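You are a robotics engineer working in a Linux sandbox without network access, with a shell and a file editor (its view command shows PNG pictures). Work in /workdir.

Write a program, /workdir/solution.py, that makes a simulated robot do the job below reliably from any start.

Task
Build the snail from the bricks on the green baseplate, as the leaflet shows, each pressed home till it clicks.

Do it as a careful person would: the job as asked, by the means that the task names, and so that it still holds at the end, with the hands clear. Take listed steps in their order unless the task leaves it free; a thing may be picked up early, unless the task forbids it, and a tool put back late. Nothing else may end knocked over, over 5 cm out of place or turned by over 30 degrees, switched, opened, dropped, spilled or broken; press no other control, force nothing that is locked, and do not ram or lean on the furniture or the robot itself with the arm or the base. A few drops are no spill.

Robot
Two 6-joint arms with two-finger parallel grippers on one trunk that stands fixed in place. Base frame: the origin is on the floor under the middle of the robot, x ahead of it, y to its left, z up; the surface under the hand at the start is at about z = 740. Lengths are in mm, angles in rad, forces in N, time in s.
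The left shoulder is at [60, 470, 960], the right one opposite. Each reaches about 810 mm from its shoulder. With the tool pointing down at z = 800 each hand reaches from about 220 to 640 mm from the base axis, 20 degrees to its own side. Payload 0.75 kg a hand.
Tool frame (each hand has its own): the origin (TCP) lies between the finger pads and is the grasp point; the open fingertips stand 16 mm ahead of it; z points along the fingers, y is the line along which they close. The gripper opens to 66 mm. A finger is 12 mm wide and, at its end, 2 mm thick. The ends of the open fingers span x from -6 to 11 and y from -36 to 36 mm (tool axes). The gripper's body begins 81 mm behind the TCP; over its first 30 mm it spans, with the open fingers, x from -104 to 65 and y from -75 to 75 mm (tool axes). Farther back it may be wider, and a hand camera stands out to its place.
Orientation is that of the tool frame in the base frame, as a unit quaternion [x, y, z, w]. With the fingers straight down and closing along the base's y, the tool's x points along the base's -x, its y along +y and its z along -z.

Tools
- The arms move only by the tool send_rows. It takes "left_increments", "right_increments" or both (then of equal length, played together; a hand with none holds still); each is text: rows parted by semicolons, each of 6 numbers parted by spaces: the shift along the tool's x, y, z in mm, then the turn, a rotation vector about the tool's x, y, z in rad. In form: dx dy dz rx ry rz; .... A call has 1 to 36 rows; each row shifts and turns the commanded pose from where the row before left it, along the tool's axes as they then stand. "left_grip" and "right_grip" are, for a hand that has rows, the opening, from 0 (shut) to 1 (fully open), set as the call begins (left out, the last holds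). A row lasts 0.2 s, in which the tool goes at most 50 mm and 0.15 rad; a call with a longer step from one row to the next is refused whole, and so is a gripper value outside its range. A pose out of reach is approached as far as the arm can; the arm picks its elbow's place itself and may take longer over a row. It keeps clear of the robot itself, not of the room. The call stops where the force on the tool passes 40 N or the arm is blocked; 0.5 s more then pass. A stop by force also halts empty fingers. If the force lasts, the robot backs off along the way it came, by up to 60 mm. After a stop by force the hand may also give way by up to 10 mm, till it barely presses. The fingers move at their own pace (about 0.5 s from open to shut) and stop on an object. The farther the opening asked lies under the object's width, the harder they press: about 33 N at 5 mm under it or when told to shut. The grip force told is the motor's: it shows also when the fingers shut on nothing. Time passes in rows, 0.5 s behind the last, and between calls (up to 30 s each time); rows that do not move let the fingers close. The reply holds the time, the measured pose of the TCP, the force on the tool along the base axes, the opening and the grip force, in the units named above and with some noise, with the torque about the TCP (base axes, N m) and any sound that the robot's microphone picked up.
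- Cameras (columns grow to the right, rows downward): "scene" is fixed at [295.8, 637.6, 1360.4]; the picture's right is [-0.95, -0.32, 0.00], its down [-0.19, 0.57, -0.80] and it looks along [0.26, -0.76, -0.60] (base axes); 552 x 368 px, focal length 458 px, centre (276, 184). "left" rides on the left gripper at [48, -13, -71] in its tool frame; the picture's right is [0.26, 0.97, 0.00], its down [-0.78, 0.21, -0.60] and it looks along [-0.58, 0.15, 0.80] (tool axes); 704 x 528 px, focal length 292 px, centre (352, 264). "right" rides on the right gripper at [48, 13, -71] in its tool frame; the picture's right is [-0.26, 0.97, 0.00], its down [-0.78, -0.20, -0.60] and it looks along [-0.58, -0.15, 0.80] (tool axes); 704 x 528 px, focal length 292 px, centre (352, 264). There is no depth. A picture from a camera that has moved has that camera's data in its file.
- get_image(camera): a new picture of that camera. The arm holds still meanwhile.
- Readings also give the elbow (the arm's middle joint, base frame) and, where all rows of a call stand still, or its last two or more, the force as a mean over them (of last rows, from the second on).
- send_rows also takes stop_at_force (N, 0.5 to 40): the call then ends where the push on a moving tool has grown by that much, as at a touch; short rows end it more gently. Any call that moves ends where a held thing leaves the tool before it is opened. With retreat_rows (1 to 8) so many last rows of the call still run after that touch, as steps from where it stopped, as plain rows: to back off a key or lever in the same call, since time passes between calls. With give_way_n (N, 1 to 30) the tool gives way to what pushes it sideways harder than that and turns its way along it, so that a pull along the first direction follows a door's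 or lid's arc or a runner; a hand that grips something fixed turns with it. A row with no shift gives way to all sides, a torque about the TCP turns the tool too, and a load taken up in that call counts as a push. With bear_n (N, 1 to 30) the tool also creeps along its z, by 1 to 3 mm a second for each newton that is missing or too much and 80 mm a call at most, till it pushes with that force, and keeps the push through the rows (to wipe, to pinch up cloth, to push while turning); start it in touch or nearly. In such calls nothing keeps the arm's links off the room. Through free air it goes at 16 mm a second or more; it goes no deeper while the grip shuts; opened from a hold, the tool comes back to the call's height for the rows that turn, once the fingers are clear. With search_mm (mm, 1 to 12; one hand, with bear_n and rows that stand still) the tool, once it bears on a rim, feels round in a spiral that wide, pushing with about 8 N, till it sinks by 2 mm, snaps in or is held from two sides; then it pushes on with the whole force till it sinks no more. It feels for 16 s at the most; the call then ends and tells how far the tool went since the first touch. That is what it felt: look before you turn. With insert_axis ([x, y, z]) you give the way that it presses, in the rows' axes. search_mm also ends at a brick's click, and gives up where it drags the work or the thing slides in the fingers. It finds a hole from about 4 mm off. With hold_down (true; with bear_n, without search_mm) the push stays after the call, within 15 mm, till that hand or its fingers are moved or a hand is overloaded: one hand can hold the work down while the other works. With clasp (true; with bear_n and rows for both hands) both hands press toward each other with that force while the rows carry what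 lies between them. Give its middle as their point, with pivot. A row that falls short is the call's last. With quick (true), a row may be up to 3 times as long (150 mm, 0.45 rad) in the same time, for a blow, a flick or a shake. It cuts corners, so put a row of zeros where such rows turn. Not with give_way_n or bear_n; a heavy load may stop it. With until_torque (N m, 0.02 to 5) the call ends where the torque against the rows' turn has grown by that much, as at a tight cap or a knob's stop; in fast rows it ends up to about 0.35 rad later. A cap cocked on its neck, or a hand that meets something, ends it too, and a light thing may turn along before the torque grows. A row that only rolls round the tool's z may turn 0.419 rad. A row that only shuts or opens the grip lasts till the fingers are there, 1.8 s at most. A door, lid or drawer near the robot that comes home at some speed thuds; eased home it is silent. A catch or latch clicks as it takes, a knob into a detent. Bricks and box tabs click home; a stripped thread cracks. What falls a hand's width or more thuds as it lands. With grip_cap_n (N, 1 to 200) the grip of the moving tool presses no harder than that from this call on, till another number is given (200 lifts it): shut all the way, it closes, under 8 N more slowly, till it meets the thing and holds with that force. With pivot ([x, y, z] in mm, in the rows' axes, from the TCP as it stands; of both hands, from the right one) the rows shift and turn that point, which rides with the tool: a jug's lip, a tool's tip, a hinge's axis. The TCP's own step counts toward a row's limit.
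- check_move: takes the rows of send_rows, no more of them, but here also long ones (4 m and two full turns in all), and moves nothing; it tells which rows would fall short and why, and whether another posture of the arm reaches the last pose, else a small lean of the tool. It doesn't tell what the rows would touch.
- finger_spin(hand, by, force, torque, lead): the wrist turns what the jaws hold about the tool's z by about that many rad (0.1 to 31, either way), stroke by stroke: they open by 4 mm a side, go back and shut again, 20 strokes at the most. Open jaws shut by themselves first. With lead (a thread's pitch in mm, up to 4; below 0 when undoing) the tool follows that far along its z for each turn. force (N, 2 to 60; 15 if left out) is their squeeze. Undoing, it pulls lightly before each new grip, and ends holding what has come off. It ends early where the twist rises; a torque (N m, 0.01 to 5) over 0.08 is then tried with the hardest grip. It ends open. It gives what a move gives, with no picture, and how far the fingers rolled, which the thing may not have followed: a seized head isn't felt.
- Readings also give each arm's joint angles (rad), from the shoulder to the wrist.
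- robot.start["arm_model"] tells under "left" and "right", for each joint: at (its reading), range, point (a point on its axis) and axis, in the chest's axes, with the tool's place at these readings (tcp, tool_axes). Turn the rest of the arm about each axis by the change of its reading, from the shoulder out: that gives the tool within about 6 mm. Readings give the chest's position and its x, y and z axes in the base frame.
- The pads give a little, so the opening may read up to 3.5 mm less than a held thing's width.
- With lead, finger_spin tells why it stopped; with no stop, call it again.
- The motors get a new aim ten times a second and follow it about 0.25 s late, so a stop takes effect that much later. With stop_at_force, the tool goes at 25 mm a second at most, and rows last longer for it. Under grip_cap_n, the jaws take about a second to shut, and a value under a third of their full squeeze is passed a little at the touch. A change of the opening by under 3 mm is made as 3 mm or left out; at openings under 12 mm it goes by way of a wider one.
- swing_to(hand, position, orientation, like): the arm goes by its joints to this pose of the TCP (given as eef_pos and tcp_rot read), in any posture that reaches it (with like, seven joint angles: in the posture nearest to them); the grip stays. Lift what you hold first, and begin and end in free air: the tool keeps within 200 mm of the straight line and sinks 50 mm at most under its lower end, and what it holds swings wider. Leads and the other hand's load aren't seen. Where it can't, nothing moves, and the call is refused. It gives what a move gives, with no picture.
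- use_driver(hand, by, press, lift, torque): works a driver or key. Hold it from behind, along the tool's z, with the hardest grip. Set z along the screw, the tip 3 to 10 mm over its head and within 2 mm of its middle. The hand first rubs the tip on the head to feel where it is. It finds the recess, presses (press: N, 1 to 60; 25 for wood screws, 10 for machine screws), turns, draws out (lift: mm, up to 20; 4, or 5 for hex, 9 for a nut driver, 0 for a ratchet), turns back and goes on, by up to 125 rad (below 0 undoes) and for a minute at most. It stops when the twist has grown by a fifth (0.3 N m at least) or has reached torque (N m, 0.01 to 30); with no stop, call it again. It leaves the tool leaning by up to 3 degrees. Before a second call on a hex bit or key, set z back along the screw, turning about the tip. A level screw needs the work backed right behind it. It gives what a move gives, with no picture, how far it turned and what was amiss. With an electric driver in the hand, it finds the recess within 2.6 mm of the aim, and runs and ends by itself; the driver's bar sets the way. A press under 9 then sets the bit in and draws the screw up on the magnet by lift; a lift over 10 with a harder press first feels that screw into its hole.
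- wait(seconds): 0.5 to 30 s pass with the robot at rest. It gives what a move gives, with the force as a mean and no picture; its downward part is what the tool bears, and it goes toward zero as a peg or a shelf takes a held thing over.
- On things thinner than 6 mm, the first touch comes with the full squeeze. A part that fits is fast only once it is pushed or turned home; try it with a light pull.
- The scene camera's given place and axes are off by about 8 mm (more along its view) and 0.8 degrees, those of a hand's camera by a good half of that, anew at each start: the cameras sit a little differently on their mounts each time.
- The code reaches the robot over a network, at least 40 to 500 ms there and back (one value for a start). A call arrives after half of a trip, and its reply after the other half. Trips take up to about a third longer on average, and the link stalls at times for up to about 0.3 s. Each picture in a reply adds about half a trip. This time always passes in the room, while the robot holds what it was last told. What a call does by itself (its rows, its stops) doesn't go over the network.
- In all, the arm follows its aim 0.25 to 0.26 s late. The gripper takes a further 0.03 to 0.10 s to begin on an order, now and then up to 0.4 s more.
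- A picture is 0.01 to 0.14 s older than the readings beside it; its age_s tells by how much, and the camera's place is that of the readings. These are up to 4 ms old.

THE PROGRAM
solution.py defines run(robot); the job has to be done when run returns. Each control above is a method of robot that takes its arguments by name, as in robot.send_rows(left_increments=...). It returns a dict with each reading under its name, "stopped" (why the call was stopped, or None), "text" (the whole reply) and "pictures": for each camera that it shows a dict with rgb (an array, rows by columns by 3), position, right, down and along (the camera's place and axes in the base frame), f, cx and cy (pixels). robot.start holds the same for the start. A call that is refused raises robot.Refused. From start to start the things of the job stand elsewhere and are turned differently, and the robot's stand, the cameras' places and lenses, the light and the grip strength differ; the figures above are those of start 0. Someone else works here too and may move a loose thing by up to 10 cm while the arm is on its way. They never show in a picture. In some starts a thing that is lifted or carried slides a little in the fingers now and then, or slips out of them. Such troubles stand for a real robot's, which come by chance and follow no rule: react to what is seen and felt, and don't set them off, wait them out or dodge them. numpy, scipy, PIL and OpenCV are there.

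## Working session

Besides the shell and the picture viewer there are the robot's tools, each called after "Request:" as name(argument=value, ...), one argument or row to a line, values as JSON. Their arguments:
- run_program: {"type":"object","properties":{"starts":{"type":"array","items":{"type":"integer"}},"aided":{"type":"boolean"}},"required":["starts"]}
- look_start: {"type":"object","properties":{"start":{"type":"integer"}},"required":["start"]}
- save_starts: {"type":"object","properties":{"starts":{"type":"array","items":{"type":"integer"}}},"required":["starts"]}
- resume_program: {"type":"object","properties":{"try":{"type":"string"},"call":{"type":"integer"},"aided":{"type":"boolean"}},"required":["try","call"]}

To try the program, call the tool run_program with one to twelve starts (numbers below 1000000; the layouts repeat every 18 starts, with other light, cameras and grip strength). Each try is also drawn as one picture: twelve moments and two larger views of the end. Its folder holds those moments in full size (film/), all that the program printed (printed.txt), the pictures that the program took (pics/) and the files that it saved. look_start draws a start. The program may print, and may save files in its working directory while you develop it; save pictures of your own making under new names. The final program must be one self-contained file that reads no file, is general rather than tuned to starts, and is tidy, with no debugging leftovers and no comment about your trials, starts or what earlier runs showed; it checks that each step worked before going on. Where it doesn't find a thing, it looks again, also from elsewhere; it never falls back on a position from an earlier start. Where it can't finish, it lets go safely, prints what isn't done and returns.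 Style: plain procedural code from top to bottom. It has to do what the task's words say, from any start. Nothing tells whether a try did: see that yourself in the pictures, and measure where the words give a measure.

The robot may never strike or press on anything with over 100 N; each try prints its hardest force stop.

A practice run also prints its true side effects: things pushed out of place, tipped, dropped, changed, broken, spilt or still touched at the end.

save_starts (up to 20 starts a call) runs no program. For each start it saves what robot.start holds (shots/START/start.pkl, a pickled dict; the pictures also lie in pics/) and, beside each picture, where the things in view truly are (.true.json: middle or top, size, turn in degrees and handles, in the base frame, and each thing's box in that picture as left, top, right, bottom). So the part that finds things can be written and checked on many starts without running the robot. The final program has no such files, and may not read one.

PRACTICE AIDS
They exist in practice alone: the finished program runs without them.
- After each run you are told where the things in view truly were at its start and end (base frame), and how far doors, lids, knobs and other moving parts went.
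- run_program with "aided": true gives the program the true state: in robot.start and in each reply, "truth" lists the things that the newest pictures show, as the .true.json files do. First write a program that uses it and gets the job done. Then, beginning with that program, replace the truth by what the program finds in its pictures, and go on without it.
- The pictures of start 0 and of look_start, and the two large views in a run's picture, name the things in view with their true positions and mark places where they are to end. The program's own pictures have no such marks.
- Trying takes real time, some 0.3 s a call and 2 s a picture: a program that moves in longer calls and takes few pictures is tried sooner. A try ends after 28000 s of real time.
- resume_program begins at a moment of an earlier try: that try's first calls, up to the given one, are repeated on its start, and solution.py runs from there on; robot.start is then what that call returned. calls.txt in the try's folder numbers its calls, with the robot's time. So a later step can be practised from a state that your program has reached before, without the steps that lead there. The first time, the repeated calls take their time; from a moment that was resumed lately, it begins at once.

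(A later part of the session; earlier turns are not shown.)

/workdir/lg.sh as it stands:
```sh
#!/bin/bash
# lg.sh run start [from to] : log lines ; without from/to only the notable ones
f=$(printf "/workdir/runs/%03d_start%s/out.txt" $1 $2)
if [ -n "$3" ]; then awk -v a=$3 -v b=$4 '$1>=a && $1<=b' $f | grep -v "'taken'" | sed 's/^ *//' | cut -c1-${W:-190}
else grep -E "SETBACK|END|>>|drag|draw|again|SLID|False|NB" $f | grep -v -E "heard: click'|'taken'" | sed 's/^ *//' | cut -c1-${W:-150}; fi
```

Request:
run_program(
  starts=[0,2,3,4,5,6,7,8],
  aided=true,
)

```text
start 0: the program ran to its end; ended at 873 s after 540 calls; force stops 0; side effects: none; picture: runs/028_start0/film.png
truly, at the start (base frame, mm): green base plate middle [528.0, -85.0, 745.0], turned 89.0 degrees; yellow two-by-two sloped brick middle [422.0, -338.0, 752.0], turned -4.0 degrees; yellow two-by-four brick middle [396.0, 85.0, 752.0], turned -80.0 degrees; yellow two-by-four brick middle [510.0, -346.0, 752.0], turned 68.0 degrees; red two-by-three brick middle [485.0, 58.0, 752.0], turned 89.0 degrees; red two-by-three brick middle [432.0, -50.0, 752.0], turned 151.0 degrees; yellow two-by-two brick middle [497.0, 224.0, 752.0], turned 24.0 degrees; red two-by-two brick middle [369.0, -30.0, 752.0], turned 168.0 degrees; white two-by-two brick middle [533.0, -262.0, 752.0], turned 180.0 degrees; blue two-by-two brick middle [494.0, 169.0, 752.0], turned -98.0 degrees; yellow two-by-three brick middle [671.0, -372.0, 752.0], turned 66.0 degrees; red two-by-two sloped brick middle [537.0, 72.0, 752.0], turned -157.0 degrees; blue two-by-two brick middle [679.0, 220.0, 752.0], turned -57.0 degrees; blue two-by-two sloped brick middle [642.0, -100.0, 752.0], turned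 -23.0 degrees; blue two-by-two building plate middle [602.0, -225.0, 745.0], turned 7.0 degrees; yellow two-by-two building plate middle [389.0, -152.0, 745.0], turned -83.0 degrees
truly, at the end (base frame, mm): green base plate middle [454.0, -221.0, 745.0], turned 33.0 degrees; yellow two-by-two sloped brick middle [387.0, -265.0, 758.0], turned -147.0 degrees; yellow two-by-four brick middle [481.0, -204.0, 758.0], turned -147.0 degrees; yellow two-by-four brick middle [427.0, -239.0, 758.0], turned 33.0 degrees; red two-by-three brick middle [447.0, -225.0, 777.0], turned 33.0 degrees; red two-by-three brick middle [407.0, -252.0, 777.0], turned -147.0 degrees; yellow two-by-two brick middle [494.0, -195.0, 777.0], turned -147.0 degrees; red two-by-two brick middle [400.0, -256.0, 797.0], turned 123.0 degrees; white two-by-two brick middle [427.0, -239.0, 797.0], turned 123.0 degrees; blue two-by-two brick middle [454.0, -221.0, 797.0], turned -147.0 degrees; yellow two-by-three brick middle [501.0, -191.0, 797.0], turned 33.0 degrees; red two-by-two sloped brick middle [537.0, 72.0, 752.0], turned -157.0 degrees; blue two-by-two brick middle [679.0, 220.0, 752.0], turned -57.0 degrees; blue two-by-two sloped brick middle [642.0, -100.0, 752.0], turned -23.0 degrees; blue two-by-two building plate middle [602.0, -225.0, 745.0], turned 7.0 degrees; yellow two-by-two building plate middle [389.0, -152.0, 745.0], turned -83.0 degrees
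Not built in: red slope
Not built in: blue 2x2
Not built in: blue slope
Not built in: blue plate
Not built in: yellow plate
Not built in: black round
Not built in: black round

start 2: the program ran to its end; ended at 971 s after 578 calls; force stops 0; side effects: none; picture: runs/028_start2/film.png
truly, at the start (base frame, mm): green base plate middle [515.0, -185.0, 745.0], turned 83.0 degrees; yellow two-by-two sloped brick middle [652.0, -256.0, 752.0], turned -5.0 degrees; yellow two-by-four brick middle [452.0, 80.0, 752.0], turned -146.0 degrees; yellow two-by-four brick middle [505.0, -399.0, 752.0], turned 173.0 degrees; red two-by-three brick middle [393.0, 160.0, 752.0], turned 134.0 degrees; red two-by-three brick middle [630.0, -75.0, 752.0], turned -106.0 degrees; yellow two-by-two brick middle [480.0, -45.0, 752.0], turned -117.0 degrees; red two-by-two brick middle [593.0, 132.0, 752.0], turned -103.0 degrees; white two-by-two brick middle [635.0, -337.0, 752.0], turned 104.0 degrees; blue two-by-two brick middle [555.0, -39.0, 752.0], turned -155.0 degrees; yellow two-by-three brick middle [400.0, -26.0, 752.0], turned 84.0 degrees; red two-by-two sloped brick middle [389.0, -127.0, 752.0], turned -13.0 degrees; blue two-by-two brick middle [566.0, 20.0, 752.0], turned 113.0 degrees; blue two-by-two sloped brick middle [563.0, -452.0, 752.0], turned -3.0 degrees; blue two-by-two building plate middle [423.0, -489.0, 745.0], turned 0.0 degrees; yellow two-by-two building plate middle [388.0, -289.0, 745.0], turned -146.0 degrees
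truly, at the end (base frame, mm): green base plate middle [446.0, -228.0, 745.0], turned 55.0 degrees; yellow two-by-two sloped brick middle [401.0, -294.0, 758.0], turned -125.0 degrees; red two-by-three brick middle [442.0, -235.0, 778.0], turned -125.0 degrees; red two-by-three brick middle [414.0, -274.0, 777.0], turned 55.0 degrees; yellow two-by-two brick middle [474.0, -189.0, 777.0], turned -125.0 degrees; red two-by-two brick middle [410.0, -281.0, 797.0], turned -125.0 degrees; white two-by-two brick middle [635.0, -337.0, 752.0], turned 104.0 degrees; red two-by-two sloped brick middle [584.0, -264.0, 752.0], turned 21.0 degrees; blue two-by-two brick middle [566.0, 20.0, 752.0], turned 113.0 degrees; blue two-by-two sloped brick middle [563.0, -452.0, 752.0], turned -3.0 degrees; blue two-by-two building plate middle [423.0, -489.0, 745.0], turned 0.0 degrees; yellow two-by-two building plate middle [424.0, -361.0, 745.0], turned -141.0 degrees; black round brick middle [564.0, 79.0, 752.0], turned 13.0 degrees; post knob middle [397.0, -660.0, 750.0], turned 0.0 degrees; post knob middle [397.0, -716.0, 750.0], turned 0.0 degrees; fir tree flat middle [598.0, -695.0, 801.0], turned -90.0 degrees
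Not built in: white 2x2
Not built in: blue 2x2
Not built in: yellow 2x3
Not built in: red slope
Not built in: blue 2x2
Not built in: blue slope
Not built in: blue plate
Not built in: yellow plate
Not built in: black round
Not built in: black round

start 3: the program ran to its end; ended at 1511 s after 913 calls; force stops 0; side effects: none; picture: runs/028_start3/film.png
truly, at the start (base frame, mm): green base plate middle [485.0, -11.0, 745.0], turned 171.0 degrees; yellow two-by-two sloped brick middle [363.0, -122.0, 752.0], turned -141.0 degrees; yellow two-by-four brick middle [487.0, 119.0, 752.0], turned 114.0 degrees; yellow two-by-four brick middle [379.0, -248.0, 752.0], turned 108.0 degrees; red two-by-three brick middle [627.0, 193.0, 752.0], turned -49.0 degrees; red two-by-three brick middle [293.0, -187.0, 752.0], turned 103.0 degrees; yellow two-by-two brick middle [419.0, 100.0, 752.0], turned -177.0 degrees; red two-by-two brick middle [424.0, -178.0, 752.0], turned 101.0 degrees; white two-by-two brick middle [417.0, -329.0, 752.0], turned -171.0 degrees; blue two-by-two brick middle [292.0, 180.0, 752.0], turned 125.0 degrees; yellow two-by-three brick middle [443.0, -111.0, 752.0], turned 4.0 degrees; red two-by-two sloped brick middle [319.0, 34.0, 752.0], turned -148.0 degrees; blue two-by-two brick middle [382.0, 236.0, 752.0], turned -178.0 degrees; blue two-by-two sloped brick middle [320.0, -398.0, 752.0], turned 2.0 degrees; blue two-by-two building plate middle [526.0, -120.0, 745.0], turned 151.0 degrees; yellow two-by-two building plate middle [476.0, -233.0, 745.0], turned 75.0 degrees
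truly, at the end (base frame, mm): green base plate middle [434.0, -205.0, 745.0], turned -145.0 degrees; yellow two-by-two sloped brick middle [369.0, -251.0, 758.0], turned -145.0 degrees; yellow two-by-four brick middle [460.0, -187.0, 758.0], turned 35.0 degrees; yellow two-by-four brick middle [408.0, -223.0, 758.0], turned 35.0 degrees; red two-by-three brick middle [428.0, -209.0, 777.0], turned -145.0 degrees; red two-by-three brick middle [388.0, -237.0, 777.0], turned 35.0 degrees; yellow two-by-two brick middle [474.0, -177.0, 777.0], turned -145.0 degrees; red two-by-two brick middle [381.0, -241.0, 797.0], turned 125.0 degrees; white two-by-two brick middle [408.0, -223.0, 797.0], turned -145.0 degrees; blue two-by-two brick middle [434.0, -205.0, 797.0], turned 125.0 degrees; yellow two-by-three brick middle [480.0, -173.0, 797.0], turned 35.0 degrees; red two-by-two sloped brick middle [381.0, -241.0, 816.0], turned -145.0 degrees; blue two-by-two brick middle [408.0, -223.0, 816.0], turned 125.0 degrees; blue two-by-two sloped brick middle [434.0, -205.0, 816.0], turned 35.0 degrees; blue two-by-two building plate middle [408.0, -223.0, 829.0], turned 35.0 degrees; yellow two-by-two building plate middle [487.0, -168.0, 809.0], turned 125.0 degrees
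Not built in: black round

start 4: the program ran to its end; ended at 1509 s after 850 calls; force stops 1, the hardest at 42 N; side effects: none; picture: runs/028_start4/film.png
truly, at the start (base frame, mm): green base plate middle [424.0, -53.0, 745.0], turned -85.0 degrees; yellow two-by-two sloped brick middle [364.0, -323.0, 752.0], turned 32.0 degrees; yellow two-by-four brick middle [285.0, 72.0, 752.0], turned -92.0 degrees; yellow two-by-four brick middle [416.0, -461.0, 752.0], turned 62.0 degrees; red two-by-three brick middle [296.0, -28.0, 752.0], turned 166.0 degrees; red two-by-three brick middle [294.0, -323.0, 752.0], turned 61.0 degrees; yellow two-by-two brick middle [481.0, 148.0, 752.0], turned -27.0 degrees; red two-by-two brick middle [522.0, -126.0, 752.0], turned -144.0 degrees; white two-by-two brick middle [318.0, -243.0, 752.0], turned -33.0 degrees; blue two-by-two brick middle [367.0, 178.0, 752.0], turned 118.0 degrees; yellow two-by-three brick middle [296.0, -122.0, 752.0], turned 21.0 degrees; red two-by-two sloped brick middle [506.0, 89.0, 752.0], turned 32.0 degrees; blue two-by-two brick middle [419.0, 101.0, 752.0], turned 88.0 degrees; blue two-by-two sloped brick middle [300.0, -461.0, 752.0], turned 164.0 degrees; blue two-by-two building plate middle [531.0, -253.0, 745.0], turned -91.0 degrees; yellow two-by-two building plate middle [417.0, -207.0, 745.0], turned -122.0 degrees
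truly, at the end (base frame, mm): green base plate middle [435.0, -236.0, 745.0], turned -125.0 degrees; yellow two-by-two sloped brick middle [389.0, -301.0, 758.0], turned -125.0 degrees; yellow two-by-four brick middle [454.0, -210.0, 758.0], turned -125.0 degrees; red two-by-three brick middle [430.0, -242.0, 777.0], turned -125.0 degrees; red two-by-three brick middle [403.0, -282.0, 777.0], turned 55.0 degrees; yellow two-by-two brick middle [463.0, -197.0, 777.0], turned -35.0 degrees; red two-by-two brick middle [398.0, -288.0, 797.0], turned 145.0 degrees; yellow two-by-three brick middle [468.0, -190.0, 797.0], turned 55.0 degrees; red two-by-two sloped brick middle [398.0, -288.0, 816.0], turned -125.0 degrees; blue two-by-two brick middle [435.0, -236.0, 797.0], turned 55.0 degrees; black round brick middle [474.0, -194.0, 822.0], turned -172.0 degrees; post knob middle [297.0, -610.0, 750.0], turned 0.0 degrees; fir tree flat middle [498.0, -645.0, 801.0], turned -90.0 degrees; hill flat middle [430.0, -695.0, 773.0], turned -90.0 degrees; scenery stand middle [470.0, -695.0, 749.0], turned -90.0 degrees; castle backdrop middle [572.0, -695.0, 808.0], turned -90.0 degrees

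start 5: the program ran to its end; ended at 1338 s after 808 calls; force stops 1, the hardest at 40 N; side effects: none; picture: runs/028_start5/film.png
truly, at the start (base frame, mm): green base plate middle [517.0, -57.0, 745.0], turned 33.0 degrees; yellow two-by-two sloped brick middle [478.0, -217.0, 752.0], turned -136.0 degrees; yellow two-by-four brick middle [336.0, 107.0, 752.0], turned 95.0 degrees; yellow two-by-four brick middle [304.0, -180.0, 752.0], turned -86.0 degrees; red two-by-three brick middle [552.0, 213.0, 752.0], turned 87.0 degrees; red two-by-three brick middle [374.0, 28.0, 752.0], turned 100.0 degrees; yellow two-by-two brick middle [532.0, 83.0, 752.0], turned 31.0 degrees; red two-by-two brick middle [277.0, 53.0, 752.0], turned 164.0 degrees; white two-by-two brick middle [384.0, -186.0, 752.0], turned 52.0 degrees; blue two-by-two brick middle [313.0, -40.0, 752.0], turned -141.0 degrees; yellow two-by-three brick middle [403.0, -414.0, 752.0], turned -162.0 degrees; red two-by-two sloped brick middle [482.0, 168.0, 752.0], turned -158.0 degrees; blue two-by-two brick middle [418.0, 100.0, 752.0], turned -88.0 degrees; blue two-by-two sloped brick middle [368.0, -122.0, 752.0], turned -86.0 degrees; blue two-by-two building plate middle [321.0, -308.0, 745.0], turned 85.0 degrees; yellow two-by-two building plate middle [309.0, -102.0, 745.0], turned -59.0 degrees
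truly, at the end (base frame, mm): green base plate middle [459.0, -259.0, 745.0], turned 40.0 degrees; yellow two-by-two sloped brick middle [398.0, -311.0, 758.0], turned -140.0 degrees; yellow two-by-four brick middle [484.0, -239.0, 758.0], turned 40.0 degrees; yellow two-by-four brick middle [435.0, -280.0, 758.0], turned -140.0 degrees; red two-by-three brick middle [417.0, -296.0, 777.0], turned 40.0 degrees; yellow two-by-two brick middle [496.0, -228.0, 777.0], turned 40.0 degrees; red two-by-two brick middle [411.0, -301.0, 797.0], turned 130.0 degrees; yellow two-by-three brick middle [502.0, -223.0, 797.0], turned -140.0 degrees; red two-by-two sloped brick middle [410.0, -301.0, 816.0], turned -140.0 degrees; blue two-by-two sloped brick middle [459.0, -259.0, 816.0], turned 40.0 degrees; blue two-by-two building plate middle [435.0, -280.0, 829.0], turned 130.0 degrees; black round brick middle [507.0, -229.0, 822.0], turned -30.0 degrees; black round brick middle [497.0, -217.0, 822.0], turned -171.0 degrees; post knob middle [297.0, -560.0, 750.0], turned 0.0 degrees; fir tree flat middle [498.0, -595.0, 801.0], turned -90.0 degrees; toadstool flat middle [365.0, -645.0, 774.0], turned -90.0 degrees

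start 6: the program ran to its end; ended at 1296 s after 806 calls; force stops 0; side effects: none; picture: runs/028_start6/film.png
truly, at the start (base frame, mm): green base plate middle [482.0, -71.0, 745.0], turned 91.0 degrees; yellow two-by-two sloped brick middle [618.0, -119.0, 752.0], turned -164.0 degrees; yellow two-by-four brick middle [494.0, 208.0, 752.0], turned -1.0 degrees; yellow two-by-four brick middle [364.0, -224.0, 752.0], turned -173.0 degrees; red two-by-three brick middle [566.0, 130.0, 752.0], turned -159.0 degrees; red two-by-three brick middle [446.0, -243.0, 752.0], turned -23.0 degrees; yellow two-by-two brick middle [340.0, 183.0, 752.0], turned 44.0 degrees; red two-by-two brick middle [354.0, 60.0, 752.0], turned 139.0 degrees; white two-by-two brick middle [532.0, -315.0, 752.0], turned -73.0 degrees; blue two-by-two brick middle [485.0, 98.0, 752.0], turned -19.0 degrees; yellow two-by-three brick middle [371.0, -156.0, 752.0], turned -164.0 degrees; red two-by-two sloped brick middle [599.0, -52.0, 752.0], turned 156.0 degrees; blue two-by-two brick middle [625.0, 219.0, 752.0], turned 143.0 degrees; blue two-by-two sloped brick middle [384.0, -92.0, 752.0], turned 49.0 degrees; blue two-by-two building plate middle [551.0, -256.0, 745.0], turned -82.0 degrees; yellow two-by-two building plate middle [474.0, -402.0, 745.0], turned 89.0 degrees
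truly, at the end (base frame, mm): green base plate middle [443.0, -241.0, 745.0], turned 43.0 degrees; yellow two-by-two sloped brick middle [384.0, -295.0, 758.0], turned -137.0 degrees; yellow two-by-four brick middle [466.0, -219.0, 758.0], turned -137.0 degrees; yellow two-by-four brick middle [420.0, -262.0, 758.0], turned -137.0 degrees; red two-by-three brick middle [437.0, -246.0, 777.0], turned -137.0 degrees; red two-by-three brick middle [402.0, -279.0, 777.0], turned -137.0 degrees; yellow two-by-two brick middle [478.0, -208.0, 777.0], turned 43.0 degrees; red two-by-two brick middle [396.0, -284.0, 797.0], turned 133.0 degrees; white two-by-two brick middle [420.0, -263.0, 797.0], turned -47.0 degrees; red two-by-two sloped brick middle [396.0, -285.0, 816.0], turned -137.0 degrees; blue two-by-two brick middle [420.0, -263.0, 816.0], turned 133.0 degrees; black round brick middle [490.0, -208.0, 822.0], turned 166.0 degrees; post knob middle [347.0, -560.0, 750.0], turned 0.0 degrees; post knob middle [347.0, -616.0, 750.0], turned 0.0 degrees; toadstool flat middle [415.0, -645.0, 774.0], turned -90.0 degrees; fir tree flat middle [548.0, -595.0, 801.0], turned -90.0 degrees

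start 7: the program ran to its end; ended at 1237 s after 816 calls; force stops 0; side effects: none; picture: runs/028_start7/film.png
truly, at the start (base frame, mm): green base plate middle [517.0, -205.0, 745.0], turned -109.0 degrees; yellow two-by-two sloped brick middle [611.0, -447.0, 752.0], turned 162.0 degrees; yellow two-by-four brick middle [465.0, 52.0, 752.0], turned -85.0 degrees; yellow two-by-four brick middle [427.0, -507.0, 752.0], turned -103.0 degrees; red two-by-three brick middle [439.0, -30.0, 752.0], turned -31.0 degrees; red two-by-three brick middle [329.0, -185.0, 752.0], turned -80.0 degrees; yellow two-by-two brick middle [428.0, 135.0, 752.0], turned 98.0 degrees; red two-by-two brick middle [532.0, 95.0, 752.0], turned -105.0 degrees; white two-by-two brick middle [372.0, -76.0, 752.0], turned 134.0 degrees; blue two-by-two brick middle [318.0, -20.0, 752.0], turned 80.0 degrees; yellow two-by-three brick middle [391.0, -316.0, 752.0], turned 61.0 degrees; red two-by-two sloped brick middle [362.0, 191.0, 752.0], turned 151.0 degrees; blue two-by-two brick middle [360.0, 127.0, 752.0], turned -164.0 degrees; blue two-by-two sloped brick middle [327.0, -267.0, 752.0], turned -30.0 degrees; blue two-by-two building plate middle [477.0, -402.0, 745.0], turned -78.0 degrees; yellow two-by-two building plate middle [547.0, -449.0, 745.0], turned -102.0 degrees
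truly, at the end (base frame, mm): green base plate middle [446.0, -240.0, 745.0], turned -149.0 degrees; yellow two-by-two sloped brick middle [377.0, -281.0, 758.0], turned -149.0 degrees; yellow two-by-four brick middle [474.0, -224.0, 758.0], turned -149.0 degrees; yellow two-by-four brick middle [419.0, -256.0, 758.0], turned -149.0 degrees; red two-by-three brick middle [439.0, -244.0, 777.0], turned 31.0 degrees; red two-by-three brick middle [398.0, -268.0, 777.0], turned -149.0 degrees; yellow two-by-two brick middle [487.0, -215.0, 777.0], turned 121.0 degrees; red two-by-two brick middle [391.0, -273.0, 797.0], turned -149.0 degrees; white two-by-two brick middle [419.0, -256.0, 797.0], turned 121.0 degrees; blue two-by-two brick middle [446.0, -240.0, 797.0], turned 31.0 degrees; yellow two-by-three brick middle [494.0, -211.0, 797.0], turned 31.0 degrees; red two-by-two sloped brick middle [391.0, -273.0, 816.0], turned -149.0 degrees; blue two-by-two brick middle [419.0, -256.0, 816.0], turned -149.0 degrees; blue two-by-two sloped brick middle [446.0, -240.0, 816.0], turned 31.0 degrees; blue two-by-two building plate middle [419.0, -257.0, 829.0], turned -59.0 degrees; yellow two-by-two building plate middle [501.0, -207.0, 809.0], turned -59.0 degrees

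start 8: the program ran to its end; ended at 1029 s after 683 calls; force stops 0; side effects: none; picture: runs/028_start8/film.png
truly, at the start (base frame, mm): green base plate middle [530.0, -49.0, 745.0], turned 175.0 degrees; yellow two-by-two sloped brick middle [574.0, -332.0, 752.0], turned 154.0 degrees; yellow two-by-four brick middle [517.0, 57.0, 752.0], turned -89.0 degrees; yellow two-by-four brick middle [408.0, -249.0, 752.0], turned 60.0 degrees; red two-by-three brick middle [361.0, 198.0, 752.0], turned 77.0 degrees; red two-by-three brick middle [445.0, -462.0, 752.0], turned 124.0 degrees; yellow two-by-two brick middle [522.0, 159.0, 752.0], turned -2.0 degrees; red two-by-two brick middle [383.0, -136.0, 752.0], turned -39.0 degrees; white two-by-two brick middle [304.0, -118.0, 752.0], turned -5.0 degrees; blue two-by-two brick middle [282.0, -4.0, 752.0], turned -155.0 degrees; yellow two-by-three brick middle [328.0, -258.0, 752.0], turned 120.0 degrees; red two-by-two sloped brick middle [316.0, -66.0, 752.0], turned -4.0 degrees; blue two-by-two brick middle [394.0, 20.0, 752.0], turned -55.0 degrees; blue two-by-two sloped brick middle [531.0, -156.0, 752.0], turned -70.0 degrees; blue two-by-two building plate middle [509.0, -266.0, 745.0], turned -69.0 degrees; yellow two-by-two building plate middle [312.0, -407.0, 745.0], turned -89.0 degrees
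truly, at the end (base frame, mm): green base plate middle [397.0, -153.0, 745.0], turned -157.0 degrees; yellow two-by-two sloped brick middle [323.0, -184.0, 758.0], turned -157.0 degrees; yellow two-by-four brick middle [426.0, -141.0, 758.0], turned -157.0 degrees; yellow two-by-four brick middle [367.0, -166.0, 758.0], turned 23.0 degrees; red two-by-three brick middle [389.0, -156.0, 777.0], turned 23.0 degrees; red two-by-three brick middle [345.0, -175.0, 777.0], turned -157.0 degrees; yellow two-by-two brick middle [441.0, -135.0, 777.0], turned -67.0 degrees; red two-by-two brick middle [338.0, -178.0, 797.0], turned -67.0 degrees; white two-by-two brick middle [367.0, -166.0, 797.0], turned -67.0 degrees; blue two-by-two brick middle [282.0, -4.0, 752.0], turned -155.0 degrees; yellow two-by-three brick middle [448.0, -132.0, 796.0], turned 23.0 degrees; red two-by-two sloped brick middle [338.0, -178.0, 816.0], turned -157.0 degrees; blue two-by-two brick middle [397.0, -153.0, 797.0], turned -67.0 degrees; blue two-by-two sloped brick middle [528.0, -170.0, 752.0], turned -74.0 degrees; blue two-by-two building plate middle [509.0, -266.0, 745.0], turned -69.0 degrees; yellow two-by-two building plate middle [312.0, -407.0, 745.0], turned -89.0 degrees
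Not built in: blue 2x2
Not built in: blue slope
Not built in: blue plate
Not built in: yellow plate
Not built in: black round
Not built in: black round
```

```bash
cd /workdir; for s in 0 2 3 4 5 6 7 8; do echo "== $s"; W=130 ./lg.sh 28 $s | awk '{k=$3" "$4" "$5" "$6; if (k!=p) print; p=k}' | head -16; done
```

```text
== 0
107 c45 drag plate [526.6 -93.4] 88.49 to [458.2 -220.3] 32.09 lean 0.15
120 c52 drag grip 56.40 [0.5 1.7 -2.9]
697 c425    d46 k75 rel [1.0 0.3 2.5 0.8 -1.0 0.2] base [452.4 -229.4 743.2 31.8] held [2.2 0.8 -26.3 -0.3] 0.80 0.69 SLID
710 c434    d48 k77 rel [0.5 0.4 2.9 0.9 -0.5 0.1] base [450.6 -226.9 742.9 32.0] held [1.2 0.7 -24.2 -0.1] 0.82 0.68 SLID
873 c542 END real 839.51 cpu 106.71 looks 103
== 2
84 c36 SETBACK the brick is not where it was
92 c41 drag plate [519.5 -181.3] 83.53 to [458.2 -220.3] 55.00 lean 0.00
107 c48 drag grip 56.40 [0.3 0.9 -2.6]
971 c580 END real 841.76 cpu 95.16 looks 87
== 3
87 c36 SETBACK the brick is not where it was
263 c123 drag plate [478.7 -6.9] -7.92 to [439.8 -193.1] 36.10 lean 0.30
276 c130 drag grip 56.50 [1.2 0.3 -1.1]
951 c564 again 0.69 [0.2 0.8] [0.0 -0.6 -0.1]
1320 c802 pushed 18 False
1331 c808 SETBACK the brick is not well in the hand
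1511 c915 END real 1385.62 cpu 152.61 looks 181
== 4
142 c57 drag plate [427.8 -50.4] 95.97 to [458.1 -220.2] 55.00 lean 0.00
156 c64 drag grip 56.60 [0.3 -0.1 -2.3]
1356 c764 pushed 18 False
1370 c772    d102 k141 rel [0.1 1.4 4.8 -20.1 0.2 -2.3] base [441.7 -234.0 742.9 54.9] held [-7.5 0.4 -18.1 0.6] 0.76 0.60 SLID
1370 c772 again -0.85 [6.1 -5.1] [12.0 16.2 2.2]
1486 c840 again 0.63 [-0.2 -0.6] [-0.3 0.4 0.4]
1509 c852 END real 1357.96 cpu 123.68 looks 160
== 5
146 c67 drag plate [512.7 -57.8] 33.03 to [474.7 -248.8] 39.53 lean 0.00
159 c74 drag grip 56.50 [0.8 2.1 -2.3]
588 c337 again 0.66 [0.4 -1.2] [-0.0 -0.0 -0.1]
816 c497 again 0.48 [1.8 1.4] [0.4 -0.9 0.3]
1338 c810 END real 1220.34 cpu 126.73 looks 155
== 6
108 c48 SETBACK the brick is not where it was
140 c65 drag plate [472.4 -65.8] 91.39 to [458.3 -220.2] 43.54 lean 0.00
153 c72 drag grip 56.40 [-0.1 0.5 -1.8]
1140 c709 again 0.63 [1.1 -0.1] [-0.1 -0.3 0.3]
1296 c808 END real 1200.82 cpu 119.41 looks 150
== 7
102 c46 SETBACK the brick is not where it was
110 c51 drag plate [509.5 -200.8] 71.49 to [458.3 -220.3] 32.09 lean 0.00
125 c58 drag grip 56.60 [0.1 -0.3 -2.5]
734 c483 again 0.40 [-1.3 -0.8] [0.1 0.1 -0.0]
749 c497 again 0.35 [0.3 0.8] [-0.1 -0.2 -0.4]
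1216 c805 pushed 18 False
1237 c818 END real 1170.48 cpu 125.21 looks 160
== 8
118 c57 drag plate [526.5 -47.6] -4.35 to [397.5 -142.8] 55.58 lean 0.43
132 c64 drag grip 47.70 [1.6 -0.1 -0.0]
1018 c679 SETBACK the brick is not where it was
1029 c685 END real 962.83 cpu 114.80 looks 148
```

```bash
cd /workdir && ls && wc -l p*.py dbg.py
```

```text
build.sh
dbg.py
det.py
ed.py
ev.py
kin.py
lg.sh
lint.py
make.sh
mont.py
mot.py
old
p1_model.py
p2_sight.py
p3_arm.py
p4_job.py
pics
prep.py
replay.py
runs
shots
solution.py
start0
t_mask.py
t_round.py
v
vis.py
  276 p1_model.py
  369 p2_sight.py
  274 p3_arm.py
  776 p4_job.py
   26 prep.py
   51 dbg.py
 1772 total
```

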